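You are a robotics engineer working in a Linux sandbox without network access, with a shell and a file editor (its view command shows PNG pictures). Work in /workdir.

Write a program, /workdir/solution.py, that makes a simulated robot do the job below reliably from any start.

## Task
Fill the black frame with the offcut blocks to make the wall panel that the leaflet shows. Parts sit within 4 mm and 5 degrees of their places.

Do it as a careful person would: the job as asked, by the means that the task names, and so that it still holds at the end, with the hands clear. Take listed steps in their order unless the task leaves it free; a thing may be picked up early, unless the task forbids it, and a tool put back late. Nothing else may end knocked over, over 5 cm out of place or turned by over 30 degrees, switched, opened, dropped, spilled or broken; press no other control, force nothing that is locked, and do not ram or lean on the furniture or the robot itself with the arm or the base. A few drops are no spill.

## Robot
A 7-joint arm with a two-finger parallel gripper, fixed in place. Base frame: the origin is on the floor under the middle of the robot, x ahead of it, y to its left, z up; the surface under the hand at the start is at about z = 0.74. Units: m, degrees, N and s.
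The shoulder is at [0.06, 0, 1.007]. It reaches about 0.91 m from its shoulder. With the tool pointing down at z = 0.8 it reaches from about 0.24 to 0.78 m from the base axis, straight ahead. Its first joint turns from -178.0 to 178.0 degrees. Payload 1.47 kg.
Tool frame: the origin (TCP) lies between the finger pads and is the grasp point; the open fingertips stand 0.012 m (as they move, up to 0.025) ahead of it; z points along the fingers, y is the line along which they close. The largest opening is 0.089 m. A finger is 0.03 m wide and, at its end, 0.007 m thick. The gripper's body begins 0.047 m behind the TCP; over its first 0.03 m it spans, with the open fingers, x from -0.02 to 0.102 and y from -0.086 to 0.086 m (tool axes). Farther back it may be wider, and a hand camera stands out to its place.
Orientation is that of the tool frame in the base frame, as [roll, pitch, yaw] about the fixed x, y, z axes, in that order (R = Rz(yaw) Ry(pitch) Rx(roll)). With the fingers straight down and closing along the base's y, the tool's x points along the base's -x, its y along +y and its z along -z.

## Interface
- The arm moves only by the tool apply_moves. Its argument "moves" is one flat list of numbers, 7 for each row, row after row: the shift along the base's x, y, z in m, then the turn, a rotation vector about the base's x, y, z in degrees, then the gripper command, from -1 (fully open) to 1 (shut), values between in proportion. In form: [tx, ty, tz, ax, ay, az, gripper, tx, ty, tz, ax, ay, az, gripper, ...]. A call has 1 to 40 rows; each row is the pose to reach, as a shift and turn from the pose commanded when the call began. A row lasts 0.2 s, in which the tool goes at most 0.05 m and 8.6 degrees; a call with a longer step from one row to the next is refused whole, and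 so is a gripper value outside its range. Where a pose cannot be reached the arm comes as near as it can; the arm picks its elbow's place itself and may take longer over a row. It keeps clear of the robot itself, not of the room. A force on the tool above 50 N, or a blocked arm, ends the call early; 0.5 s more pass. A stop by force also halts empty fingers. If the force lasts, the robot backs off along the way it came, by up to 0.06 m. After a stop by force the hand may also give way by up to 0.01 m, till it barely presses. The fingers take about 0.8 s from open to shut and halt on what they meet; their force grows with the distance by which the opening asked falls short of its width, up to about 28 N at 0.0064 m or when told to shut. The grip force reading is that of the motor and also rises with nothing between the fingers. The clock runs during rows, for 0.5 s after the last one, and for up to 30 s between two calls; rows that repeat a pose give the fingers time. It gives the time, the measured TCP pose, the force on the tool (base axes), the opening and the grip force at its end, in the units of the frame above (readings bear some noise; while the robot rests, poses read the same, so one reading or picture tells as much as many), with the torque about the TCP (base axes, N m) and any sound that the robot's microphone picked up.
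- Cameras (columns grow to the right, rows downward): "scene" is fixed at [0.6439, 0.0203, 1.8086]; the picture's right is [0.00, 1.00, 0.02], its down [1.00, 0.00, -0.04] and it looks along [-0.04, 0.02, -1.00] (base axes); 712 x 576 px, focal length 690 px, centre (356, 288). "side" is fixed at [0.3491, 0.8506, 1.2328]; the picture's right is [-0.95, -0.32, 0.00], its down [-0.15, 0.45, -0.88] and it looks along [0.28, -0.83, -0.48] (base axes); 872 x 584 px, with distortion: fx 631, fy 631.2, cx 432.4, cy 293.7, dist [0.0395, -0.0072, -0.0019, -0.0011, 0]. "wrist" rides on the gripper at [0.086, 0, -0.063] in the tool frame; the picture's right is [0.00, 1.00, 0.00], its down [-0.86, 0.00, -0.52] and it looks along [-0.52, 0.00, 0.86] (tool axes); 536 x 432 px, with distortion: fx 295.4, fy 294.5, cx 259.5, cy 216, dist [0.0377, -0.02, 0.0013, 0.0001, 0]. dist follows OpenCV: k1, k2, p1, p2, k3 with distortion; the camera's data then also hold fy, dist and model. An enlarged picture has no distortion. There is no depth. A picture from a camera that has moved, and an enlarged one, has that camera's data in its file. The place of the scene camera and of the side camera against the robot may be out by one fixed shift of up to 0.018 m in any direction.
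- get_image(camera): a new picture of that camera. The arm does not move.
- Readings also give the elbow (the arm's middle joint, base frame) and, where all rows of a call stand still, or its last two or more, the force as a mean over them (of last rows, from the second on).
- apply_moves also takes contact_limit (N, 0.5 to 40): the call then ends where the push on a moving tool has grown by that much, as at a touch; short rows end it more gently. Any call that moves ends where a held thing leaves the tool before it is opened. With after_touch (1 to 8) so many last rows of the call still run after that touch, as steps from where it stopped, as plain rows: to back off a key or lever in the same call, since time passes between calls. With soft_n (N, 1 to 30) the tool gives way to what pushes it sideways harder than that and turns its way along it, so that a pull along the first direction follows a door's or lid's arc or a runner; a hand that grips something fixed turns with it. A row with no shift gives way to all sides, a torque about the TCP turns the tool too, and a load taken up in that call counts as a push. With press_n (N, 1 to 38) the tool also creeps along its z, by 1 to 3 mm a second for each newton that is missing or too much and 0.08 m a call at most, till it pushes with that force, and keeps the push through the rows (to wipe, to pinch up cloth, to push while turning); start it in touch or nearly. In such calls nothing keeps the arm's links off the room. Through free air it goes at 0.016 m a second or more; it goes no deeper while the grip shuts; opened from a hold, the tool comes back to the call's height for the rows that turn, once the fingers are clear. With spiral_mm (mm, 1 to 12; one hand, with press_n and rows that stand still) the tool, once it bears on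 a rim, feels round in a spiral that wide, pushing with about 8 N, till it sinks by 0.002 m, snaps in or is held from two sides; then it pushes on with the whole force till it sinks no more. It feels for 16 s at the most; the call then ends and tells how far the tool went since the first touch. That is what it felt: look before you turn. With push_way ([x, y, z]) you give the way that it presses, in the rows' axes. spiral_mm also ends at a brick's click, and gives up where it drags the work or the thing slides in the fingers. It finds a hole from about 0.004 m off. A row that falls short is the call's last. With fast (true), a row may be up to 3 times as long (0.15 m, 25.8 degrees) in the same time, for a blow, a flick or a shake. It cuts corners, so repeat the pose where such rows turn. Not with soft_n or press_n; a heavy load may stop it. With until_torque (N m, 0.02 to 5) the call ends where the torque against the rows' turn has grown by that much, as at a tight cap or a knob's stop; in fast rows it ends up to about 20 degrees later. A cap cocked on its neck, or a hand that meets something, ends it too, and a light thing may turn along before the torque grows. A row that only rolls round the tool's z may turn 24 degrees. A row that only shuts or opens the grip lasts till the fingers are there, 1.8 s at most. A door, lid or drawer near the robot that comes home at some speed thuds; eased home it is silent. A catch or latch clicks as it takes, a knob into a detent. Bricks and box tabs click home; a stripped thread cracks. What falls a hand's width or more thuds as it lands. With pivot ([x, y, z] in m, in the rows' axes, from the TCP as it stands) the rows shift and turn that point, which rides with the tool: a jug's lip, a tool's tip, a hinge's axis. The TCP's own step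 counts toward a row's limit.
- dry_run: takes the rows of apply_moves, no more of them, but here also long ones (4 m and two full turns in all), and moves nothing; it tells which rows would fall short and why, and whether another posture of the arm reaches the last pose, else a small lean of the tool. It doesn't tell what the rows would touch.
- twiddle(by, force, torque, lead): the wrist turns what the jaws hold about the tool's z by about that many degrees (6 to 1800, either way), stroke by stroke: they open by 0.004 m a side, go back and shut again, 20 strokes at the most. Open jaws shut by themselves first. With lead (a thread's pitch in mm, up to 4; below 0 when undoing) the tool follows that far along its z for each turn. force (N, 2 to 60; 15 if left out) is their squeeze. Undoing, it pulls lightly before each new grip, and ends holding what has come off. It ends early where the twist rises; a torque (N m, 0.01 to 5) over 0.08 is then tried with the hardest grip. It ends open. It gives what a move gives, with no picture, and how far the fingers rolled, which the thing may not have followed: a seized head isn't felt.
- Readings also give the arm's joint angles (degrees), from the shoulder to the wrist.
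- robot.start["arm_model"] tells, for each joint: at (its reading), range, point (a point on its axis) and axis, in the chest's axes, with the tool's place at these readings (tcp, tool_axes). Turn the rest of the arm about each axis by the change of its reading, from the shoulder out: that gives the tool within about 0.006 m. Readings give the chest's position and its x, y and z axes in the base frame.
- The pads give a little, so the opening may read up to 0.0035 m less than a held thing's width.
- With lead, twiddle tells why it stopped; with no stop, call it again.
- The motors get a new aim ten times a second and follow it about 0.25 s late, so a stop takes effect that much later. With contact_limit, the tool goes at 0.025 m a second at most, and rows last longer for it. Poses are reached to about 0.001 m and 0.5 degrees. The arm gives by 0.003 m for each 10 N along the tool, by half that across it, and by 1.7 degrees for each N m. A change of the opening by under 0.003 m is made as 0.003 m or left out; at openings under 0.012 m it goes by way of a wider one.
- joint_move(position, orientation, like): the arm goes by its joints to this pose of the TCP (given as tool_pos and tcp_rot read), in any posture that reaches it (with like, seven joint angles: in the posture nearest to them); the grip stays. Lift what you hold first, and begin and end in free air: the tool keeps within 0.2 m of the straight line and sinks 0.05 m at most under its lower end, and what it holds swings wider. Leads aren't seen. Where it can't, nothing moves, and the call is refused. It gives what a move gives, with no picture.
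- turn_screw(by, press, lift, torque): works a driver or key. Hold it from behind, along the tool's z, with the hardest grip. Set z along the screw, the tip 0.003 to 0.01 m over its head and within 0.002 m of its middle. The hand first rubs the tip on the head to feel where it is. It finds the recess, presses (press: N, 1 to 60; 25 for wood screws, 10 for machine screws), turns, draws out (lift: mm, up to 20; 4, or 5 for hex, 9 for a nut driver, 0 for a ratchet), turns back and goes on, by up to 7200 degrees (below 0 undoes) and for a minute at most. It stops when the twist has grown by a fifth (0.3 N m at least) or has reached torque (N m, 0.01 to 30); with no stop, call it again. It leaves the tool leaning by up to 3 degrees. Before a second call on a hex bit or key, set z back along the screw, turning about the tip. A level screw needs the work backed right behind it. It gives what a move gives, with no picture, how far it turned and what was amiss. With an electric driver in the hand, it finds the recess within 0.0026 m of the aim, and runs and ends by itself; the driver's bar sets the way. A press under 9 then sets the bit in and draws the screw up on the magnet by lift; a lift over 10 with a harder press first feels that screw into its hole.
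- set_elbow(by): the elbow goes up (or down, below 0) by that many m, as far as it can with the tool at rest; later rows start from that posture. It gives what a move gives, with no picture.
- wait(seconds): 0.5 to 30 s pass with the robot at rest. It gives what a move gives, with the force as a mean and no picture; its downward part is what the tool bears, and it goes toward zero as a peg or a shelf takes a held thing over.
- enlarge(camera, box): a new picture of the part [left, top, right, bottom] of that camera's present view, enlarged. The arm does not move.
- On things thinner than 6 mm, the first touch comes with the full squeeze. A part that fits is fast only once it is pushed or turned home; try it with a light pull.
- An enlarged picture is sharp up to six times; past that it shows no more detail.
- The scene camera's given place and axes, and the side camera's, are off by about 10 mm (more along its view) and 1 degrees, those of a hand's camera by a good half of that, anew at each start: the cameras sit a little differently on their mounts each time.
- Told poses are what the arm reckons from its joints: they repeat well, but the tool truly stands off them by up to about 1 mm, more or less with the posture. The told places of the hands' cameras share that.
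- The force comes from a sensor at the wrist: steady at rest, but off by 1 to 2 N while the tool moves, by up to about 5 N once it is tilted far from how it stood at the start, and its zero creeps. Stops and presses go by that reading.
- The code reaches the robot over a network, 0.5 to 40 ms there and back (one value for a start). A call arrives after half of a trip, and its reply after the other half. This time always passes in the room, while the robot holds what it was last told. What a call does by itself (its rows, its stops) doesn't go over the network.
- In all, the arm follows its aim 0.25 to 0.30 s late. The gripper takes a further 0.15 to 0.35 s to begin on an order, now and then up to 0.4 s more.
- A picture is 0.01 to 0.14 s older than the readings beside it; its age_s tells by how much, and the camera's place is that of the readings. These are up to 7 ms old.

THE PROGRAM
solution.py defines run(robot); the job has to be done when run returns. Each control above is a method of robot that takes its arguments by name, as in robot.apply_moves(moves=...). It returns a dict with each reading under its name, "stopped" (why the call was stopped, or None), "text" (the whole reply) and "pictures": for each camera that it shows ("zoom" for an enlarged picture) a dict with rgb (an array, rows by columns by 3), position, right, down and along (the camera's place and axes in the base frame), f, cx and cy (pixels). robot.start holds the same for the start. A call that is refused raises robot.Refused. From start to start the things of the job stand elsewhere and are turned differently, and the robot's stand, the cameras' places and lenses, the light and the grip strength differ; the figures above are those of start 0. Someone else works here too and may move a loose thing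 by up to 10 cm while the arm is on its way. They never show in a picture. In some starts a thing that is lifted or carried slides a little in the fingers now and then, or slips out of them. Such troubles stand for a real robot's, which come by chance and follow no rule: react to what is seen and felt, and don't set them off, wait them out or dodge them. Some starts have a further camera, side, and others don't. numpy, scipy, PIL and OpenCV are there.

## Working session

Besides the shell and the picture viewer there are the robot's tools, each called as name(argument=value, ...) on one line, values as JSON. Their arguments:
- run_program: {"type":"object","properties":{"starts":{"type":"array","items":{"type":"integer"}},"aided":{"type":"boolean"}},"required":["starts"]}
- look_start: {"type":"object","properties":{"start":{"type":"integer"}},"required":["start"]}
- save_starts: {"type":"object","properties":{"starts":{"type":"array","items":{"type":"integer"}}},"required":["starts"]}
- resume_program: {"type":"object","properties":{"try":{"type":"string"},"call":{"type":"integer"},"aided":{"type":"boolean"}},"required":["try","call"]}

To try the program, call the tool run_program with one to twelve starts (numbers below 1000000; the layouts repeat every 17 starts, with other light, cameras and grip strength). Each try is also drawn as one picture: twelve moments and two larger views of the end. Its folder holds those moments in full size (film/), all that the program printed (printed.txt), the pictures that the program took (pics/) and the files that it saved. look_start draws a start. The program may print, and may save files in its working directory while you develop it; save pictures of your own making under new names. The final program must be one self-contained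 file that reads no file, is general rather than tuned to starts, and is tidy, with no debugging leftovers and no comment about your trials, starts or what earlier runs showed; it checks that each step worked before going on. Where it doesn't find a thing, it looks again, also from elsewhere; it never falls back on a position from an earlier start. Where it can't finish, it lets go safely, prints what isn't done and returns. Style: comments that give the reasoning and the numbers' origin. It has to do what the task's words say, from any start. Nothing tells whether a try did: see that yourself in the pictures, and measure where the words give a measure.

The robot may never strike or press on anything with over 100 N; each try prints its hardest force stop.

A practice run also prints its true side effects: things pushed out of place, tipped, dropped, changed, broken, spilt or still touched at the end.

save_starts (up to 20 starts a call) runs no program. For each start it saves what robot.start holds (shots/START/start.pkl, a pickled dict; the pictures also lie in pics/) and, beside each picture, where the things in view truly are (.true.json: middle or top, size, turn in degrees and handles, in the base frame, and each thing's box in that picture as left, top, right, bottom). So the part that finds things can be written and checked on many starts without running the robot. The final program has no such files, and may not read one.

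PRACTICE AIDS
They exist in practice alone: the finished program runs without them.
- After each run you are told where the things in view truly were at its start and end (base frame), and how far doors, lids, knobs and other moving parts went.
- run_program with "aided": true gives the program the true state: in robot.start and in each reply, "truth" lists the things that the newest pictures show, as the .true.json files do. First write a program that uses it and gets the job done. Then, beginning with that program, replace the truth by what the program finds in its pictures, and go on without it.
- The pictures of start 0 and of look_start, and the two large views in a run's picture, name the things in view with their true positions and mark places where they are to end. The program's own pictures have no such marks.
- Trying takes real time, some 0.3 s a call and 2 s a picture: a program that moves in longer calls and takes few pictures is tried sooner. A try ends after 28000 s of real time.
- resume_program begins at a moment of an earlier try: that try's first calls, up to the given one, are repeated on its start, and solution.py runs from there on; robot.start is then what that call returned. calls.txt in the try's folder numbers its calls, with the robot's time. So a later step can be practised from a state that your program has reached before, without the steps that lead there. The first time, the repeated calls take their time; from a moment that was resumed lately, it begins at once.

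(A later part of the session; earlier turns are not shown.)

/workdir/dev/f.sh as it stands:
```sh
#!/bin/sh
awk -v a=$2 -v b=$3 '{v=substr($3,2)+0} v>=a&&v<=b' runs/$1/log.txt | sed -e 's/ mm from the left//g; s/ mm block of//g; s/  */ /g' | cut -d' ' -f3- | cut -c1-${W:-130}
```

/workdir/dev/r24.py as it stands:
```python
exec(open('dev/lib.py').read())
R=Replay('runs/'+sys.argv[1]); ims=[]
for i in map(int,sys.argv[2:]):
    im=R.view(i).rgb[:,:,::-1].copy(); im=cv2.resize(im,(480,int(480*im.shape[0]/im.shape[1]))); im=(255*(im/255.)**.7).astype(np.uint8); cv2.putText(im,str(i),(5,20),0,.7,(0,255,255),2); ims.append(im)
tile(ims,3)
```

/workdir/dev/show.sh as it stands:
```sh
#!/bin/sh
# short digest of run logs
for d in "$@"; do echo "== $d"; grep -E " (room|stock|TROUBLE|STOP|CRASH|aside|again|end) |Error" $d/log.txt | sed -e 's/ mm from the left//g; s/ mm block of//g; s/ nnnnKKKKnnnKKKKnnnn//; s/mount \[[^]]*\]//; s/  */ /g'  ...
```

run_program(starts=[29,31,32,33,34,61])

```text
start 29: the program ran to its end; ended at 571 s after 361 calls; force stops 0; side effects: none; picture: runs/018_start29/film.png
truly, at the start (base frame, m): black panel frame middle [0.523, -0.02, 0.76], turned -90.0 degrees; long thin oak block middle [0.552, 0.218, 0.76], turned -90.0 degrees; short thin walnut block middle [0.623, 0.292, 0.761], turned -11.0 degrees; medium thin grey block middle [0.418, -0.352, 0.76], turned -91.0 degrees; medium thin red block middle [0.418, -0.246, 0.761], turned -89.0 degrees; short thick red block middle [0.678, -0.279, 0.755], turned -110.0 degrees; longest thick maple block middle [0.619, -0.27, 0.768], turned -91.0 degrees; medium thick walnut block middle [0.485, -0.352, 0.767], turned -91.0 degrees; short thick cherry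 block middle [0.696, 0.249, 0.756], turned 121.0 degrees; longest thin grey block middle [0.351, -0.352, 0.76], turned -92.0 degrees; medium thin cherry block middle [0.489, -0.263, 0.761], turned 82.0 degrees; long thin maple block middle [0.613, 0.356, 0.76], turned -180.0 degrees; long thick walnut block middle [0.552, -0.34, 0.768], turned -88.0 degrees; short thick maple block middle [0.327, 0.073, 0.767], turned -171.0 degrees; long thick red block middle [0.438, 0.336, 0.767], turned 176.0 degrees; short thick grey block middle [0.336, -0.188, 0.768], turned 48.0 degrees
truly, at the end (base frame, m): black panel frame middle [0.523, -0.02, 0.76], turned -90.0 degrees; long thin oak block middle [0.584, 0.077, 0.772], turned -91.0 degrees; short thin walnut block middle [0.59, 0.003, 0.77], turned -90.0 degrees; medium thin grey block middle [0.59, -0.057, 0.769], turned -90.0 degrees; medium thin red block middle [0.59, -0.129, 0.77], turned -90.0 degrees; short thick red block middle [0.678, -0.279, 0.755], turned -110.0 degrees; longest thick maple block middle [0.619, -0.27, 0.768], turned -91.0 degrees; medium thick walnut block middle [0.485, -0.352, 0.767], turned -91.0 degrees; short thick cherry block middle [0.696, 0.249, 0.756], turned 121.0 degrees; longest thin grey block middle [0.351, -0.352, 0.76], turned -92.0 degrees; medium thin cherry block middle [0.489, -0.263, 0.761], turned 82.0 degrees; long thin maple block middle [0.613, 0.356, 0.76], turned -180.0 degrees; long thick walnut block middle [0.552, -0.34, 0.768], turned -88.0 degrees; short thick maple block middle [0.327, 0.073, 0.767], turned -171.0 degrees; long thick red block middle [0.438, 0.336, 0.767], turned 176.0 degrees; short thick grey block middle [0.336, -0.188, 0.768],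 turned 48.0 degrees
Setback: a block slipped from the fingers.
Setback: there is no way to take hold of the thin 96 mm block of row 1, 0 mm from the left.
Setback: there is no way to take hold of the thin 96 mm block of row 1, 0 mm from the left.
Setback: there is no way to take hold of the thin 96 mm block of row 1, 0 mm from the left.
Setback: there is no way to take hold of the thin 96 mm block of row 1, 0 mm from the left.
Setback: there is no way to take hold of the thin 96 mm block of row 1, 0 mm from the left.
Setback: there is no way to take hold of the thin 96 mm block of row 1, 0 mm from the left.
Setback: there is no way to take hold of the thin 96 mm block of row 1, 0 mm from the left.
Not done: the thin 96 mm block of row 1, 0 mm from the left.
Not done: the thick 48 mm block of row 2, 0 mm from the left.
Not done: the thick 120 mm block of row 2, 48 mm from the left.
Not done: the thick 72 mm block of row 2, 168 mm from the left.
Not done: the thick 48 mm block of row 2, 240 mm from the left.
Not done: the thin 120 mm block of row 3, 0 mm from the left.
Not done: the thin 72 mm block of row 3, 120 mm from the left.
Not done: the thin 96 mm block of row 3, 192 mm from the left.
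Not done: the thick 96 mm block of row 4, 0 mm from the left.
Not done: the thick 48 mm block of row 4, 96 mm from the left.
Not done: the thick 96 mm block of row 4, 144 mm from the left.
Not done: the thick 48 mm block of row 4, 240 mm from the left.
Not done: the thin 72 mm block of row 5, 0 mm from the left.
Not done: the thin 96 mm block of row 5, 72 mm from the left.
Not done: the thin 48 mm block of row 5, 168 mm from the left.
Not done: the thin 72 mm block of row 5, 216 mm from the left.

start 31: the program ran to its end; ended at 856 s after 493 calls; force stops 0; side effects: none; picture: runs/018_start31/film.png
truly, at the start (base frame, m): black panel frame middle [0.523, -0.02, 0.76], turned -90.0 degrees; long thin oak block middle [0.552, 0.218, 0.76], turned -90.0 degrees; short thin walnut block middle [0.485, 0.324, 0.761], turned -92.0 degrees; medium thin grey block middle [0.418, -0.352, 0.76], turned -91.0 degrees; medium thin red block middle [0.418, -0.246, 0.761], turned -89.0 degrees; short thick red block middle [0.68, -0.324, 0.755], turned 97.0 degrees; longest thick maple block middle [0.619, -0.27, 0.768], turned -91.0 degrees; medium thick walnut block middle [0.485, -0.352, 0.767], turned -91.0 degrees; short thick cherry block middle [0.71, 0.262, 0.756], turned -116.0 degrees; longest thin grey block middle [0.351, -0.352, 0.76], turned -92.0 degrees; medium thin cherry block middle [0.485, -0.246, 0.761], turned -91.0 degrees; long thin maple block middle [0.467, 0.404, 0.76], turned 14.0 degrees; long thick walnut block middle [0.552, -0.34, 0.768], turned -88.0 degrees; short thick maple block middle [0.351, 0.042, 0.767], turned 22.0 degrees; long thick red block middle [0.418, 0.3, 0.767], turned -88.0 degrees;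 short thick grey block middle [0.352, -0.064, 0.768], turned 72.0 degrees
truly, at the end (base frame, m): black panel frame middle [0.543, -0.043, 0.76], turned -90.0 degrees; long thin oak block middle [0.61, 0.052, 0.769], turned -90.0 degrees; short thin walnut block middle [0.61, -0.02, 0.77], turned -90.0 degrees; medium thin grey block middle [0.611, -0.08, 0.769], turned -90.0 degrees; medium thin red block middle [0.611, -0.152, 0.77], turned -90.0 degrees; short thick red block middle [0.57, 0.075, 0.776], turned 90.0 degrees; longest thick maple block middle [0.57, -0.009, 0.777], turned -90.0 degrees; medium thick walnut block middle [0.571, -0.105, 0.776], turned -90.0 degrees; short thick cherry block middle [0.571, -0.165, 0.777], turned -90.0 degrees; longest thin grey block middle [0.53, 0.039, 0.769], turned -90.0 degrees; medium thin cherry block middle [0.531, -0.057, 0.77], turned -90.0 degrees; long thin maple block middle [0.531, -0.141, 0.769], turned -90.0 degrees; long thick walnut block middle [0.49, 0.051, 0.777], turned -90.0 degrees; short thick maple block middle [0.49, -0.021, 0.776], turned -90.0 degrees; long thick red block middle [0.491, -0.093, 0.776], turned -90.0 degrees; short thick grey block middle [0.491, -0.165, 0.777], turned 90.0 degrees
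Setback: the frame is no longer where it was.
Setback: the thin 72 mm block of row 1, 144 mm from the left is not to be seen.
Setback: the thin 120 mm block of row 3, 0 mm from the left is not to be seen.

start 32: the program ran to its end; ended at 766 s after 455 calls; force stops 0; side effects: none; picture: runs/018_start32/film.png
truly, at the start (base frame, m): black panel frame middle [0.573, -0.02, 0.76], turned -90.0 degrees; long thin oak block middle [0.602, 0.218, 0.76], turned -90.0 degrees; short thin walnut block middle [0.559, 0.391, 0.761], turned -72.0 degrees; medium thin grey block middle [0.468, -0.352, 0.76], turned -91.0 degrees; medium thin red block middle [0.468, -0.246, 0.761], turned -89.0 degrees; short thick red block middle [0.602, -0.234, 0.767], turned -91.0 degrees; longest thick maple block middle [0.669, -0.27, 0.768], turned -91.0 degrees; medium thick walnut block middle [0.541, -0.386, 0.767], turned 96.0 degrees; short thick cherry block middle [0.758, 0.275, 0.756], turned 154.0 degrees; longest thin grey block middle [0.373, -0.368, 0.76], turned 105.0 degrees; medium thin cherry block middle [0.535, -0.246, 0.761], turned -91.0 degrees; long thin maple block middle [0.669, 0.3, 0.76], turned -92.0 degrees; long thick walnut block middle [0.602, -0.34, 0.768], turned -88.0 degrees; short thick maple block middle [0.372, 0.012, 0.767], turned -54.0 degrees; long thick red block middle [0.477, 0.238, 0.767], turned -100.0 degrees; short thick grey block middle [0.371, -0.197, 0.768], turned 44.0 degrees
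truly, at the end (base frame, m): black panel frame middle [0.573, -0.02, 0.76], turned -90.0 degrees; long thin oak block middle [0.641, 0.075, 0.769], turned -90.0 degrees; short thin walnut block middle [0.64, 0.003, 0.77], turned -90.0 degrees; medium thin grey block middle [0.641, -0.057, 0.769], turned -90.0 degrees; medium thin red block middle [0.641, -0.129, 0.77], turned -90.0 degrees; short thick red block middle [0.601, 0.099, 0.776], turned -90.0 degrees; longest thick maple block middle [0.601, 0.015, 0.777], turned -90.0 degrees; medium thick walnut block middle [0.601, -0.081, 0.776], turned 90.0 degrees; short thick cherry block middle [0.601, -0.141, 0.777], turned 90.0 degrees; longest thin grey block middle [0.56, 0.063, 0.769], turned 90.0 degrees; medium thin cherry block middle [0.561, -0.033, 0.77], turned -90.0 degrees; long thin maple block middle [0.56, -0.117, 0.769], turned -90.0 degrees; long thick walnut block middle [0.521, 0.075, 0.777], turned -90.0 degrees; short thick maple block middle [0.521, 0.003, 0.776], turned -90.0 degrees; long thick red block middle [0.521, -0.069, 0.776], turned -90.0 degrees; short thick grey block middle [0.521, -0.141, 0.777], turned 90.0 degrees
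Setback: the thick 96 mm block of row 4, 144 mm from the left is not to be seen.

start 33: the program ran to its end; ended at 849 s after 489 calls; force stops 0; side effects: none; picture: runs/018_start33/film.png
truly, at the start (base frame, m): black panel frame middle [0.522, -0.076, 0.76], turned -90.0 degrees; long thin oak block middle [0.55, 0.162, 0.76], turned -90.0 degrees; short thin walnut block middle [0.368, 0.332, 0.761], turned 98.0 degrees; medium thin grey block middle [0.417, -0.408, 0.76], turned -91.0 degrees; medium thin red block middle [0.417, -0.302, 0.761], turned -89.0 degrees; short thick red block middle [0.551, -0.29, 0.767], turned -91.0 degrees; longest thick maple block middle [0.618, -0.326, 0.768], turned -91.0 degrees; medium thick walnut block middle [0.484, -0.408, 0.767], turned -91.0 degrees; short thick cherry block middle [0.632, 0.155, 0.768], turned -18.0 degrees; longest thin grey block middle [0.35, -0.408, 0.76], turned -92.0 degrees; medium thin cherry block middle [0.484, -0.302, 0.761], turned -91.0 degrees; long thin maple block middle [0.617, 0.244, 0.76], turned -92.0 degrees; long thick walnut block middle [0.551, -0.396, 0.768], turned -88.0 degrees; short thick maple block middle [0.348, -0.012, 0.767], turned -177.0 degrees; long thick red block middle [0.416, 0.244, 0.767], turned -88.0 degrees; short thick grey block middle [0.327, -0.212, 0.768], turned -14.0 degrees
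truly, at the end (base frame, m): black panel frame middle [0.522, -0.076, 0.76], turned -90.0 degrees; long thin oak block middle [0.589, 0.019, 0.769], turned -90.0 degrees; short thin walnut block middle [0.589, -0.053, 0.77], turned 90.0 degrees; medium thin grey block middle [0.589, -0.113, 0.769], turned -90.0 degrees; medium thin red block middle [0.589, -0.185, 0.77], turned -90.0 degrees; short thick red block middle [0.548, 0.043, 0.776], turned -90.0 degrees; longest thick maple block middle [0.549, -0.041, 0.777], turned -90.0 degrees; medium thick walnut block middle [0.549, -0.137, 0.776], turned -90.0 degrees; short thick cherry block middle [0.549, -0.198, 0.777], turned -90.0 degrees; longest thin grey block middle [0.508, 0.007, 0.769], turned -90.0 degrees; medium thin cherry block middle [0.509, -0.09, 0.77], turned -90.0 degrees; long thin maple block middle [0.509, -0.174, 0.769], turned -90.0 degrees; long thick walnut block middle [0.469, 0.02, 0.777], turned -90.0 degrees; short thick maple block middle [0.469, -0.054, 0.776], turned 90.0 degrees; long thick red block middle [0.469, -0.126, 0.776], turned -90.0 degrees; short thick grey block middle [0.469, -0.198, 0.777], turned 90.0 degrees
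Setback: the thin 72 mm block of row 1, 144 mm from the left is not to be seen.
Setback: the thin 120 mm block of row 3, 0 mm from the left is not to be seen.
Setback: the thin 120 mm block of row 3, 0 mm from the left is not to be seen.

start 34: the program ran to its end; ended at 574 s after 271 calls; force stops 0; side effects: none; picture: runs/018_start34/film.png
truly, at the start (base frame, m): black panel frame middle [0.673, 0.03, 0.76], turned -90.0 degrees; long thin oak block middle [0.702, 0.268, 0.76], turned -90.0 degrees; short thin walnut block middle [0.627, 0.455, 0.761], turned 135.0 degrees; medium thin grey block middle [0.568, -0.302, 0.76], turned -91.0 degrees; medium thin red block middle [0.568, -0.196, 0.761], turned -89.0 degrees; short thick red block middle [0.702, -0.184, 0.767], turned -91.0 degrees; longest thick maple block middle [0.769, -0.22, 0.768], turned -91.0 degrees; medium thick walnut block middle [0.635, -0.302, 0.767], turned -91.0 degrees; short thick cherry block middle [0.827, 0.272, 0.762], turned -18.0 degrees; longest thin grey block middle [0.501, -0.302, 0.76], turned -92.0 degrees; medium thin cherry block middle [0.635, -0.196, 0.761], turned -91.0 degrees; long thin maple block middle [0.761, 0.391, 0.76], turned 82.0 degrees; long thick walnut block middle [0.702, -0.29, 0.768], turned -88.0 degrees; short thick maple block middle [0.51, 0.166, 0.767], turned -80.0 degrees; long thick red block middle [0.568, 0.35, 0.767], turned -89.0 degrees; short thick grey block middle [0.482, -0.121, 0.768], turned 70.0 degrees
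truly, at the end (base frame, m): black panel frame middle [0.673, 0.03, 0.76], turned -90.0 degrees; long thin oak block middle [0.702, 0.268, 0.76], turned -90.0 degrees; short thin walnut block middle [0.627, 0.455, 0.761], turned 135.0 degrees; medium thin grey block middle [0.568, -0.302, 0.76], turned -91.0 degrees; medium thin red block middle [0.587, 0.103, 0.779], turned -91.0 degrees; short thick red block middle [0.702, -0.184, 0.767], turned -91.0 degrees; longest thick maple block middle [0.769, -0.22, 0.768], turned -91.0 degrees; medium thick walnut block middle [0.635, -0.302, 0.767], turned -91.0 degrees; short thick cherry block middle [0.827, 0.272, 0.762], turned -18.0 degrees; longest thin grey block middle [0.501, -0.302, 0.76], turned -92.0 degrees; medium thin cherry block middle [0.635, -0.196, 0.761], turned -91.0 degrees; long thin maple block middle [0.761, 0.391, 0.76], turned 82.0 degrees; long thick walnut block middle [0.702, -0.29, 0.768], turned -88.0 degrees; short thick maple block middle [0.51, 0.166, 0.767], turned -80.0 degrees; long thick red block middle [0.568, 0.35, 0.767], turned -89.0 degrees; short thick grey block middle [0.482, -0.121, 0.768], turned 70.0 degrees
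Setback: the thin 72 mm block of row 1, 216 mm from the left is no longer where it was.
Setback: the frame is no longer where it was.
Setback: the arm stopped on its way (stopped in row 8: the held thing left the tool; the commanded pose is now the measured one).
Setback: the thin 72 mm block of row 1, 216 mm from the left is not to be seen.
Setback: the thin 72 mm block of row 1, 216 mm from the left is no longer where it was.
Setback: the thin 72 mm block of row 1, 216 mm from the left is not to be seen.
Setback: the thin 72 mm block of row 1, 216 mm from the left is not to be seen.
Not done: the thin 96 mm block of row 1, 0 mm from the left.
Not done: the thin 48 mm block of row 1, 96 mm from the left.
Not done: the thin 72 mm block of row 1, 144 mm from the left.
Not done: the thin 72 mm block of row 1, 216 mm from the left.
Not done: the thick 48 mm block of row 2, 0 mm from the left.
Not done: the thick 120 mm block of row 2, 48 mm from the left.
Not done: the thick 72 mm block of row 2, 168 mm from the left.
Not done: the thick 48 mm block of row 2, 240 mm from the left.
Not done: the thin 120 mm block of row 3, 0 mm from the left.
Not done: the thin 72 mm block of row 3, 120 mm from the left.
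Not done: the thin 96 mm block of row 3, 192 mm from the left.
Not done: the thick 96 mm block of row 4, 0 mm from the left.
Not done: the thick 48 mm block of row 4, 96 mm from the left.
Not done: the thick 96 mm block of row 4, 144 mm from the left.
Not done: the thick 48 mm block of row 4, 240 mm from the left.
Not done: the thin 72 mm block of row 5, 0 mm from the left.
Not done: the thin 96 mm block of row 5, 72 mm from the left.
Not done: the thin 48 mm block of row 5, 168 mm from the left.
Not done: the thin 72 mm block of row 5, 216 mm from the left.

start 61: the program ran to its end; ended at 671 s after 401 calls; force stops 0; side effects: none; picture: runs/018_start61/film.png
truly, at the start (base frame, m): black panel frame middle [0.573, 0.08, 0.76], turned -90.0 degrees; long thin oak block middle [0.591, 0.318, 0.76], turned 127.0 degrees; short thin walnut block middle [0.504, 0.494, 0.761], turned 115.0 degrees; medium thin grey block middle [0.468, -0.252, 0.76], turned -91.0 degrees; medium thin red block middle [0.468, -0.146, 0.761], turned -89.0 degrees; short thick red block middle [0.749, -0.178, 0.755], turned 6.0 degrees; longest thick maple block middle [0.669, -0.17, 0.768], turned -91.0 degrees; medium thick walnut block middle [0.535, -0.252, 0.767], turned -91.0 degrees; short thick cherry block middle [0.769, 0.38, 0.756], turned 137.0 degrees; longest thin grey block middle [0.365, -0.168, 0.759], turned 75.0 degrees; medium thin cherry block middle [0.535, -0.146, 0.761], turned -91.0 degrees; long thin maple block middle [0.669, 0.4, 0.76], turned -92.0 degrees; long thick walnut block middle [0.602, -0.24, 0.768], turned -88.0 degrees; short thick maple block middle [0.468, 0.294, 0.767], turned -89.0 degrees; long thick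 red block middle [0.468, 0.4, 0.767], turned -88.0 degrees; short thick grey block middle [0.359, 0.106, 0.765], turned -154.0 degrees
truly, at the end (base frame, m): black panel frame middle [0.573, 0.081, 0.76], turned -90.0 degrees; long thin oak block middle [0.64, 0.178, 0.769], turned 90.0 degrees; short thin walnut block middle [0.64, 0.106, 0.77], turned 90.0 degrees; medium thin grey block middle [0.64, 0.046, 0.769], turned -90.0 degrees; medium thin red block middle [0.641, -0.026, 0.77], turned -90.0 degrees; short thick red block middle [0.749, -0.178, 0.755], turned 6.0 degrees; longest thick maple block middle [0.669, -0.17, 0.768], turned -91.0 degrees; medium thick walnut block middle [0.535, -0.252, 0.767], turned -91.0 degrees; short thick cherry block middle [0.769, 0.38, 0.756], turned 137.0 degrees; longest thin grey block middle [0.56, 0.165, 0.769], turned 90.0 degrees; medium thin cherry block middle [0.6, -0.026, 0.77], turned -89.0 degrees; long thin maple block middle [0.669, 0.4, 0.76], turned -92.0 degrees; long thick walnut block middle [0.602, -0.24, 0.768], turned -88.0 degrees; short thick maple block middle [0.468, 0.294, 0.767], turned -89.0 degrees; long thick red block middle [0.468, 0.4, 0.767], turned -88.0 degrees; short thick grey block middle [0.359, 0.106, 0.765], turned -154.0 degrees
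Setback: the arm stopped on its way (stopped in row 6: the held thing left the tool; the commanded pose is now the measured one).
Setback: the arm stopped on its way (stopped in row 12: the held thing left the tool; the commanded pose is now the measured one).
Setback: there is no way to take hold of the thin 72 mm block of row 3, 120 mm from the left.
Setback: there is no way to take hold of the thin 72 mm block of row 1, 216 mm from the left.
Setback: there is no way to take hold of the thin 72 mm block of row 1, 216 mm from the left.
Setback: there is no way to take hold of the thin 72 mm block of row 3, 120 mm from the left.
Setback: there is no way to take hold of the thin 72 mm block of row 1, 216 mm from the left.
Setback: there is no way to take hold of the thin 72 mm block of row 1, 216 mm from the left.
Setback: there is no way to take hold of the thin 72 mm block of row 3, 120 mm from the left.
Not done: the thick 48 mm block of row 2, 0 mm from the left.
Not done: the thick 120 mm block of row 2, 48 mm from the left.
Not done: the thick 72 mm block of row 2, 168 mm from the left.
Not done: the thick 48 mm block of row 2, 240 mm from the left.
Not done: the thin 72 mm block of row 3, 120 mm from the left.
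Not done: the thin 96 mm block of row 3, 192 mm from the left.
Not done: the thick 96 mm block of row 4, 0 mm from the left.
Not done: the thick 48 mm block of row 4, 96 mm from the left.
Not done: the thick 96 mm block of row 4, 144 mm from the left.
Not done: the thick 48 mm block of row 4, 240 mm from the left.
Not done: the thin 72 mm block of row 5, 0 mm from the left.
Not done: the thin 96 mm block of row 5, 72 mm from the left.
Not done: the thin 48 mm block of row 5, 168 mm from the left.
Not done: the thin 72 mm block of row 5, 216 mm from the left.
```

```bash
cd /workdir; W=230 dev/show.sh runs/018_start29 runs/018_start34 runs/018_start61 | awk '!s[substr($0,12)]++' 
```

```text
== runs/018_start29
 194 70 v23 stock frame [510.36 -17.97 760. ] -89.94 [312.98 220.98 16. ] missing [] strays [] leaning [(120, 5)]
 254 173 v33 aside -0.26 [610.36 206.03 761. ]
 269 194 v35 again 
 277 202 v36 again 
 301 227 v40 STOP stopped in row 5: the held thing left the tool; the commanded pose is now the measured one [ 13. 24. -5. 112. 4. 44. 96.]
 301 227 v40 again 
 302 229 v41 TROUBLE a block slipped from the fingers
 358 269 v55 stock frame [510.38 -17.88 760. ] -89.90 [312.98 220.98 16. ] missing [] strays [] leaning [(96, 10), (120, 1)]
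 361 269 v55 TROUBLE there is no way to take hold of the thin 96 row 1, 0
 394 331 v69 stock frame [510.32 -18. 760. ] -89.89 [312.98 220.98 16. ] missing [] strays [] leaning [(96, 11), (120, 5)]
 399 336 v69 TROUBLE there is no way to take hold of the thin 96 row 1, 0
 425 379 v83 stock frame [510.27 -17.94 760. ] -89.91 [312.98 220.98 16. ] missing [] strays [] leaning [(96, 11), (120, 11)]
 428 379 v83 TROUBLE there is no way to take hold of the thin 96 row 1, 0
 453 425 v97 stock frame [510.37 -17.94 760. ] -89.91 [312.98 220.98 16. ] missing [] strays [] leaning [(96, 10), (120, 1)]
 455 425 v97 TROUBLE there is no way to take hold of the thin 96 row 1, 0
 485 470 v111 stock frame [510.2 -18.06 760. ] -89.92 [312.98 220.98 16. ] missing [] strays [] leaning [(96, 11), (120, 4)]
 490 475 v111 TROUBLE there is no way to take hold of the thin 96 row 1, 0
 522 518 v125 stock frame [510.29 -17.87 760. ] -89.90 [312.98 220.98 16. ] missing [] strays [] leaning [(96, 11), (120, 11)]
 526 518 v125 TROUBLE there is no way to take hold of the thin 96 row 1, 0
 559 563 v139 stock frame [510.36 -17.9 760. ] -89.90 [312.98 220.98 16. ] missing [] strays [] leaning [(96, 11), (120, 2)]
 561 563 v139 TROUBLE there is no way to take hold of the thin 96 row 1, 0
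 566 571 v139 end 3
== runs/018_start34
 380 66 v23 stock frame [911.42 32.25 760. ] 89.97 [314.3 222.3 16. ] missing ['the thick 48 row 4, 96'] strays [] leaning [(120, 11), (96, 1)]
 393 103 v24 TROUBLE the thin 72 row 1, 216 is no longer where it was
 477 143 v38 stock frame [660.16 13.57 760. ] 89.95 [314.3 222.3 16. ] missing ['the thick 48 row 2, 240', 'the thick 48 row 4, 240', 'the thin 72 row 5, 0'] strays [] leaning [(48, 36), (120, 5), (96, 1)]
 500 185 v40 TROUBLE the frame is no longer where it was
 510 194 v42 aside 0.32 [507.9 104.17 761. ]
 622 238 v56 stock frame [660.38 13.63 760. ] 89.92 [314.3 222.3 16. ] missing ['the thick 48 row 4, 96'] strays [] leaning [(120, 2), (96, 1), (72, 3)]
 642 280 v57 STOP stopped in row 8: the held thing left the tool; the commanded pose is now the measured one [ 13. 22. -0. 112. 0. 46. -77.]
 642 280 v57 TROUBLE the arm stopped on its way (stopped in row 8: the held thing left the tool; the commanded pose is now the measured one)
 737 321 v71 stock frame [660.79 13.42 760. ] 89.88 [314.3 222.3 16. ] missing ['the thin 72 row 1, 216', 'the thick 48 row 2, 240', 'the thick 48 row 4, 96'] strays [] leaning [(120, 2), (96, 1), (72, 5)]
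 737 321 v71 TROUBLE the thin 72 row 1, 216 is not to be seen
 866 390 v85 stock frame [660.17 13.64 760. ] 89.94 [314.3 222.3 16. ] missing ['the thick 48 row 2, 240'] strays [] leaning [(48, 36), (72, 6), (120, 3), (48, 3), (96, 1)]
 878 424 v86 TROUBLE the thin 72 row 1, 216 is no longer where it was
 985 466 v100 stock frame [660.69 13.5 760. ] 89.88 [314.3 222.3 16. ] missing ['the thin 72 row 1, 216', 'the thick 48 row 4, 96'] strays [] leaning [(48, 2), (120, 2), (96, 0), (72, 5)]
 985 466 v100 TROUBLE the thin 72 row 1, 216 is not to be seen
 1077 540 v114 stock frame [660.79 13.44 760. ] 89.85 [314.3 222.3 16. ] missing ['the thin 72 row 1, 216', 'the thick 48 row 2, 240', 'the thick 48 row 4, 96'] strays [] leaning [(120, 3), (96, 0), (72, 6)]
 1077 540 v114 TROUBLE the thin 72 row 1, 216 is not to be seen
 1091 574 v114 end 0
== runs/018_start61
 124 69 v23 stock frame [559.03 81.24 760. ] -89.94 [312.94 220.94 16. ] missing [] strays [] leaning [(120, 21), (48, 20)]
 231 217 v38 aside 0.13 [ 404.03 -174.76 760.26]
 240 234 v39 STOP stopped in row 6: the held thing left the tool; the commanded pose is now the measured one [ -19. -4. -3. 145. -1. 39. -112.]
 240 234 v39 TROUBLE the arm stopped on its way (stopped in row 6: the held thing left the tool; the commanded pose is now the measured one)
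 279 277 v53 stock frame [559.04 81.54 760. ] -89.85 [312.94 220.94 16. ] missing [] strays [] leaning [(120, 6), (48, 21)]
 314 326 v57 STOP stopped in row 12: the held thing left the tool; the commanded pose is now the measured one [ -8. 16. 14. 120. -5. 45. -81.]
 314 326 v57 TROUBLE the arm stopped on its way (stopped in row 12: the held thing left the tool; the commanded pose is now the measured one)
 373 369 v71 stock frame [558.97 81.9 760. ] -89.94 [312.94 220.94 16. ] missing [] strays [] leaning [(72, 5), (48, 20)]
 375 369 v71 TROUBLE there is no way to take hold of the thin 72 row 3, 120
 410 435 v85 stock frame [559.03 81.87 760. ] -89.86 [312.94 220.94 16. ] missing [] strays [] leaning [(72, 0), (48, 21)]
 412 435 v85 room the thin 72 row 1, 216
 412 435 v85 TROUBLE there is no way to take hold of the thin 72 row 1, 216
 440 480 v99 stock frame [559.13 81.74 760. ] -89.87 [312.94 220.94 16. ] missing [] strays [] leaning [(72, 1), (48, 21)]
 441 480 v99 room the thin 72 row 1, 216
 442 480 v99 TROUBLE there is no way to take hold of the thin 72 row 1, 216
 468 526 v113 stock frame [559. 81.64 760. ] -89.90 [312.94 220.94 16. ] missing [] strays [] leaning [(72, 5), (48, 21)]
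 470 526 v113 TROUBLE there is no way to take hold of the thin 72 row 3, 120
 502 572 v127 stock frame [559.02 81.69 760. ] -89.84 [312.94 220.94 16. ] missing [] strays [] leaning [(72, 0), (48, 21)]
 503 572 v127 room the thin 72 row 1, 216
 503 572 v127 TROUBLE there is no way to take hold of the thin 72 row 1, 216
 538 618 v141 stock frame [559.09 81.67 760. ] -89.87 [312.94 220.94 16. ] missing [] strays [] leaning [(72, 0), (48, 21)]
 539 618 v141 room the thin 72 row 1, 216
 540 618 v141 TROUBLE there is no way to take hold of the thin 72 row 1, 216
 574 663 v155 stock frame [558.96 81.69 760. ] -89.86 [312.94 220.94 16. ] missing [] strays [] leaning [(72, 5), (48, 21)]
 576 663 v155 TROUBLE there is no way to take hold of the thin 72 row 3, 120
 580 671 v155 end 5
```

```bash
cd /workdir && W=260 dev/show.sh runs/018_start31 runs/018_start32 runs/018_start33; dev/f.sh 018_start29 23 36
```

```text
== runs/018_start31
 196 67 v23 stock frame [511.08 -19.58 760. ] -89.96 [313.16 221.16 16. ] missing [] strays [] leaning []
 215 109 v25 TROUBLE the frame is no longer where it was
 221 117 v27 aside 16.21 [ 551.08 -230.58 761. ]
 226 123 v28 aside 16.20 [ 416.08 -230.58 761. ]
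 234 132 v29 aside 1.63 [416.08 189.42 761. ]
 266 174 v43 stock frame [531. -42.92 760. ] -89.77 [313.16 221.16 16. ] missing [] strays [] leaning []
 561 484 v90 stock frame [530.99 -43.09 760. ] -89.83 [313.16 221.16 16. ] missing ['the thin 72 row 1, 144'] strays [] leaning []
 561 484 v90 TROUBLE the thin 72 row 1, 144 is not to be seen
 607 554 v104 stock frame [531.04 -43.13 760. ] -89.80 [313.16 221.16 16. ] missing [] strays [] leaning []
 906 786 v142 stock frame [531.24 -43.58 760. ] -89.77 [313.16 221.16 16. ] missing ['the thin 120 row 3, 0', 'the thick 96 row 4, 144'] strays [] leaning []
 906 786 v142 TROUBLE the thin 120 row 3, 0 is not to be seen
 943 856 v156 stock frame [531.21 -43.19 760. ] -89.79 [313.16 221.16 16. ] missing [] strays [] leaning []
 943 856 v156 end 19
== runs/018_start32
 95 66 v23 stock frame [560.93 -19.61 760. ] -90.02 [313.33 221.33 16. ] missing [] strays [] leaning []
 164 161 v33 aside 0.69 [660.93 178.39 761. ]
 181 182 v35 again 
 189 190 v36 again 
 303 334 v56 aside 0.36 [660.93 373.39 761. ]
 399 444 v79 stock frame [561.11 -19.93 760. ] -89.94 [313.33 221.33 16. ] missing [] strays [] leaning []
 417 471 v82 aside 1.93 [660.93 283.39 768. ]
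 657 695 v120 stock frame [561.28 -20.09 760. ] -90.00 [313.33 221.33 16. ] missing ['the thick 96 row 4, 144'] strays [] leaning []
 657 695 v120 TROUBLE the thick 96 row 4, 144 is not to be seen
 698 766 v134 stock frame [561.3 -20.02 760. ] -89.94 [313.33 221.33 16. ] missing [] strays [] leaning []
 698 766 v134 end 19
== runs/018_start33
 221 68 v23 stock frame [508.47 -76.04 760. ] -89.78 [313.39 221.39 16. ] missing [] strays [] leaning [(120, 6)]
 365 255 v43 again 
 410 308 v52 aside 1.71 [488.47 260.96 761. ]
 528 416 v75 stock frame [508.81 -76.7 760. ] -89.68 [313.39 221.39 16. ] missing ['the thin 72 row 1, 144'] strays [] leaning []
 528 416 v75 TROUBLE the thin 72 row 1, 144 is not to be seen
 572 483 v89 stock frame [508.55 -76.42 760. ] -89.79 [313.39 221.39 16. ] missing [] strays [] leaning []
 828 711 v127 stock frame [508.81 -77.05 760. ] -89.79 [313.39 221.39 16. ] missing ['the thin 120 row 3, 0'] strays [] leaning []
 828 711 v127 TROUBLE the thin 120 row 3, 0 is not to be seen
 919 778 v141 stock frame [508.83 -76.67 760. ] -89.69 [313.39 221.39 16. ] missing ['the thin 120 row 3, 0'] strays [] leaning []
 919 778 v141 TROUBLE the thin 120 row 3, 0 is not to be seen
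 951 849 v155 stock frame [508.85 -76.48 760. ] -89.75 [313.39 221.39 16. ] missing [] strays [] leaning []
 951 849 v155 end 19
70 v23 spot 1 [ 0.68 -0.28] 0.72
70 v23 spot 2 [ 0.35 -0.35] 0.55
70 v23 spot 3 [0.43 0.4 ] 0.62
70 v23 spot 4 [ 0.36 -0.33] 0.57
70 v23 spot 5 [0.36 0.39] 0.19
70 v23 spot 6 [0.38 0.39] 0.22
70 v23 spot 7 [ 0.35 -0.37] 0.55
70 v23 spot 8 [ 0.35 -0.31] 0.22
70 v23 spot 9 [ 0.67 -0.29] 0.000
70 v23 spot 10 [0.46 0.14] 0.25
70 v23 spot 11 [0.58 0.14] 0.23
70 v23 spot 12 [0.37 0.37] 0.17
70 v23 spot 13 [ 0.54 -0.18] 0.20
70 v23 spot 14 [0.41 0.39] 0.22
70 v23 spot 15 [0.58 0.16] 0.23
70 v23 spot 16 [ 0.45 -0.17] 0.23
70 v23 spot 17 [ 0.64 -0.02] 0.23
70 v23 spot 18 [ 0.36 -0.27] 0.16
70 v23 spot 19 [0.5 0.38] 0.17
70 v23 spot 20 [ 0.55 -0.13] 0.29
70 v23 colours [0.02 0.03 0.04 0.08 0.04 0.03 0.01 0.05 0.06 0.12 0.09 0.08 0.04 0.05 0.02 0.07 0.06 0.02 0.04]
70 v23 stock mount [ 4.34 -2.49 -2.5 4.72 3.1 -10.34] frame [510.36 -17.97 760. ] -89.94 [312.98 220.98 16. ] missing [] strays []
70 v23 lay the thin 72 row 1, 216 1
104 v24 look 0.86 d [-0.56 -0.5 0. ] [ 0. -0. -0.12] t18.0
110 v24 held 0.036 0.000 [-0.1 -0. 23.8]
113 v25 in hand 0.81 -0.53 d [-0.45 -0.53 0.78] [-0. 0.01 0. ] t18.0
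113 v25 frame 0.92 [0.25 0.26 2.27] d [ 1. -0.09 0.08] [-0. 0. 0.1] t16.0
119 v25 down 0.78 [-2. 0. 5.1] [0.05 0.65 0.78]
122 v26 frame 0.90 [0.23 0.19 1.91] d [0.12 0.29 0.19] [-0. 0. -0.04] t16.0
122 v26 placed 0.77 [-1.87 -0.07] -0.082
122 v26 lay the thin 72 row 1, 144 1.00
131 v27 look 0.78 d [-0.75 -0.49 0.11] [-0. -0. 0.16] t16.5
136 v27 held 0.036 0.000 [-0.13 0. 24.36]
140 v28 in hand 0.75 -0.54 d [-0.89 -0.54 -2.87] [ 0. -0.09 0. ] t16.5
140 v28 frame 0.90 [0.91 0.17 1.73] d [-0.27 -0.14 0.04] [-0. 0. 0.03] t16.0
140 v28 neighbour 0.68 d [ 0.01 0.14 -0. ] [ 0. 0. -0.02] t18.0
145 v28 pushed 6.37 [ 0.1 1.1 -0.1] [ 6.44 0.21 10.34]
148 v28 down 1.08 [-0.6 0.3 0.6] [6.33 0.3 1.34]
151 v29 frame 0.90 [0.78 0.15 1.63] d [-0.19 0.24 0.42] [-0. 0. 0.] t16.0
151 v29 placed 0.70 [0.63 0.31] -0.073
151 v29 lay the thin 48 row 1, 96 1.00
155 v30 look 0.85 d [-0.25 0.68 0.03] [-0. -0. 0.12] t18.0
160 v30 held 0.036 0.000 [-0.07 0. 23.2 ]
164 v31 in hand 0.43 -0.052 d [14.21 -0.05 0.53] [ 0. -0.02 -0. ] t18.0
166 v32 in hand 0.42 -0.039 d [14.37 -0.04 0.49] [ 0. -0. -0.] t18.0
168 v33 in hand 0.42 0.037 d [-0. 0.04 1.69] [ 0. 0.46 -0. ] t18.0
173 v33 aside -0.26 [610.36 206.03 761. ]
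176 v33 lay the thin 48 row 1, 96 1.00
178 v34 look 0.84 d [ 1.42 -1.03 0. ] [-0. -0. -0.14] t18.0
184 v34 held 0.036 0.000 [ 0. -0. 23.3]
187 v35 in hand 0.65 -0.51 d [-0.43 -0.51 0.92] [-0. -0.11 0. ] t18.0
187 v35 frame 0.94 [0.7 0.19 2.46] d [-0.22 0.05 0.42] [-0. 0. -0.03] t16.0
187 v35 neighbour 0.69 d [ 0.42 -0.05 0.02] [ 0. -0. 0.02] t16.5
192 v35 pushed 3.50 [-0.1 0.3 0. ] [ 3.31 0.16 10.13]
194 v35 down 6.25 [-0.5 0.3 -0.1] [3.31 0.42 6.33]
194 v35 again 
195 v36 in hand 0.65 -0.81 d [-0.14 -0.27 0.31] [-0. 0.01 0. ] t18.0
195 v36 frame 0.94 [0.72 0.2 2.7 ] d [-0.22 -0.06 0.36] [-0. 0. 0.02] t16.0
195 v36 neighbour 0.69 d [0.64 0.05 0.02] [ 0. -0. -0.03] t16.6
200 v36 pushed 3.50 [-0.3 1.8 0.2] [ 3.25 0.83 10.13]
202 v36 down 6.92 [-0.3 0.9 0.4] [3. 0.56 7.14]
202 v36 again 
```

```bash
cd /workdir && for r in 31 32 33; do grep -h -E " (known|colours) " runs/018_start$r/log.txt | sed -e 's/ mm from the left//g; s/ mm block of//g; s/  */ /g' | cut -d' ' -f4- | cut -c1-130; echo; done; dev/f.sh 018_start29 37 41
```

```text
v23 colours [0.04 0.01 0.05 0.09 0.09 0.07 0.05 0.11 0.1 0.06 0.17 0.09 0.1 0.07 0.05 0.15 0.06 0.07 0.09]
v43 colours [0.02 0.01 0.03 0.17 0.05 0.04 0.05 0.07 0.05 0.02 0.08 0.05 0.03 0.07 0.03 0.08 0.04 0.03 0.05]
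v90 known the thin 72 row 1, 144 0.52 0.69 0.22 d [1.9 0.19 0.04] [-0. 0. -0.01] t17.1
v90 colours [0.07 0.09 0.05 0.05 0.04 0.03 0.04 0.06 0.03 0.04 0.05 0.04 0.02 0.02 0.02 0.05 0.03 0.01]
v104 known the thin 72 row 1, 144 0.52 0.69 0.21 d [0.51 0.13 0.02] [-0. -0. -0.06] t17.0
v104 colours [0.07 0.08 0.02 0.05 0.05 0.03 0.03 0.06 0.05 0.05 0.05 0.04 0.03 0.03 0.02 0.02 0.05 0.04 0.01]
v142 known the thick 72 row 2, 168 0.52 0.61 0.49 d [ 1.07 0.37 -0.03] [-0. 0. -0.07] t30.9
v142 known the thin 120 row 3, 0 0.52 0.75 2.13 d [ 0.67 0.91 -0.04] [-0. -0. 0.1] t16.9
v142 known the thick 96 row 4, 144 0.52 0.70 0.052 d [ 0.87 0.52 -0.01] [-0. 0. -0.05] t31.0
v142 colours [0.07 0.08 0.02 0.08 0.04 0.04 0.04 0.02 0.06 0.03 0.04 0.02 0.01 0.03 0.06 0.03 0.01]
v156 known the thin 120 row 3, 0 0.52 0.74 1.57 d [ 1.33 -0.37 -0.05] [ 0. -0. -0.13] t16.9
v156 known the thick 96 row 4, 144 0.52 0.81 0.032 d [1.22 0.27 0.03] [-0. 0. -0.27] t31.1
v156 colours [0.08 0.09 0.01 0.03 0.07 0.04 0.03 0.03 0.08 0.05 0.03 0.04 0.03 0.01 0.02 0.03 0.06 0.04 0.01]

v23 colours [0.05 0.05 0.09 0.05 0.07 0.03 0.1 0.12 0.12 0.03 0.12 0.11 0.09 0.1 0.04 0.07 0.09 0.05 0.06]
v79 known the thick 96 row 4, 144 0.45 0.12 1.23 d [-1.93 -1.12 0.1 ] [-0. -0. 0.35] t30.7
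v79 colours [0.06 0.04 0.04 0.02 0.05 0.02 0.06 0.06 0.05 0.04 0.03 0.06 0.05 0.07 0.02 0.01 0.04 0.01 0.03]
v120 known the thick 96 row 4, 144 0.52 0.67 0.086 d [ 0.83 0.69 -0.02] [-0. 0. 0.07] t31.0
v120 colours [0.06 0.05 0.04 0.02 0.08 0.01 0.04 0.03 0.07 0.03 0.02 0.05 0.01 0.04 0.02 0.05 0.02 0.03]
v134 known the thin 48 row 1, 96 0.40 0.43 0.34 d [-0.09 -0.12 -0.02] [-0. 0. -0.] t17.9
v134 known the thick 96 row 4, 144 0.52 0.81 0.025 d [ 0.87 0.54 -0.06] [-0. -0. -0.11] t30.9
v134 colours [0.06 0.03 0.04 0.03 0.09 0.01 0.04 0.03 0.07 0.03 0.02 0.05 0.01 0.02 0.04 0.02 0.06 0.02 0.02]

v23 colours [0.02 0.03 0.07 0.14 0.15 0.02 0.11 0.11 0.1 0.04 0.06 0.15 0.05 0.15 0.02 0.06 0.11 0.08 0.06]
v75 known the thin 72 row 1, 144 0.52 0.69 0.44 d [ 1.84 -0.07 0. ] [ 0. 0. -0.05] t17.0
v75 known the thin 48 row 5, 168 0.52 0.62 0.17 d [ 0.57 -0.65 0.06] [-0. 0. 0.04] t17.1
v75 colours [0.03 0.05 0.04 0.08 0.01 0.03 0.05 0.04 0.02 0.01 0.07 0.02 0.07 0.01 0.02 0.04 0.03 0.05]
v89 known the thin 72 row 1, 144 0.52 0.68 0.46 d [0.41 0.07 0.02] [-0. 0. -0.04] t17.0
v89 colours [0.02 0.02 0.05 0.04 0.05 0.01 0.04 0.06 0.04 0.04 0.01 0.07 0.02 0.08 0.01 0.02 0.05 0.03 0.03]
v127 known the thin 48 row 1, 96 0.40 0.47 0.38 d [-0.48 0.05 -0. ] [-0. -0. 0.04] t18.0
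v127 known the thin 120 row 3, 0 0.52 0.75 2.04 d [ 0.38 -0.98 -0.08] [ 0. -0. -0.29] t16.8
v127 colours [0.05 0.04 0.05 0.04 0.06 0.02 0.05 0.02 0.06 0.03 0.05 0.02 0.02 0.02 0.03 0.06 0.04 0.04]
v141 known the thin 120 row 3, 0 0.52 0.84 2.24 d [ 0.52 -0.32 -0.08] [ 0. -0. 0.02] t16.8
v141 colours [0.04 0.05 0.05 0.05 0.07 0.01 0.05 0.02 0.05 0.03 0.04 0.02 0.02 0.02 0.03 0.06 0.04 0.05]
v155 known the thin 120 row 3, 0 0.52 0.73 1.69 d [ 0.67 -0.86 -0.06] [-0. -0. -0.23] t16.9
v155 colours [0.04 0.04 0.04 0.03 0.07 0.01 0.05 0.02 0.08 0.06 0.04 0.05 0.02 0.02 0.02 0.02 0.07 0.04 0.04]

203 v37 in hand 0.73 -0.56 d [-0.38 -0.02 0.31] [-0. 0.18 0. ] t18.0
203 v37 frame 0.94 [0.71 0.19 2.42] d [-0.07 -0.19 0.23] [-0. 0. -0.01] t16.0
203 v37 neighbour 0.69 d [ 0.04 -0.54 0.02] [0. 0. 0.03] t16.6
208 v37 pushed 3.50 [-0.1 0.3 -0.1] [ 2.94 -0.74 9.84]
211 v37 down 1.51 [0.6 0.2 0.6] [ 3.44 -0.46 1.54]
214 v38 frame 0.92 [0.66 0.15 1.87] d [-0.2 0.1 0.34] [-0. 0. 0.01] t16.0
214 v38 placed 0.63 [ 1.11 -0.21] -0.011
214 v38 lay the thin 96 row 1, 0 1.00
217 v39 look 0.86 d [-1.16 0.45 0.16] [-0. -0. -0.1] t17.0
222 v39 held 0.036 0.000 [ 0.11 -0. 24.11]
225 v40 in hand 0.80 -0.86 d [ 0.38 -0.86 -0.39] [0. 0.15 0. ] t17.0
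225 v40 frame 0.93 [0.57 0.31 3.85] d [-0.21 0. 0.17] [-0. 0. 0.] t16.0
225 v40 neighbour 0.69 d [ 0.72 -0.09 0. ] [ 0. 0. -0.] t18.0
227 v40 STOP stopped in row 5: the held thing left the tool; the commanded pose is now the measured one [ 13. 24. -5. 112. 4. 44. 
227 v40 blocked 17.09 [-0.1 0.2 0.1]
227 v40 again 
229 v41 TROUBLE a block slipped from the fingers
```

```bash
cd /workdir && python3 dev/r24.py 018_start34 0 1 2 3 8 9 15 16 21
```

```text
(no output)
```

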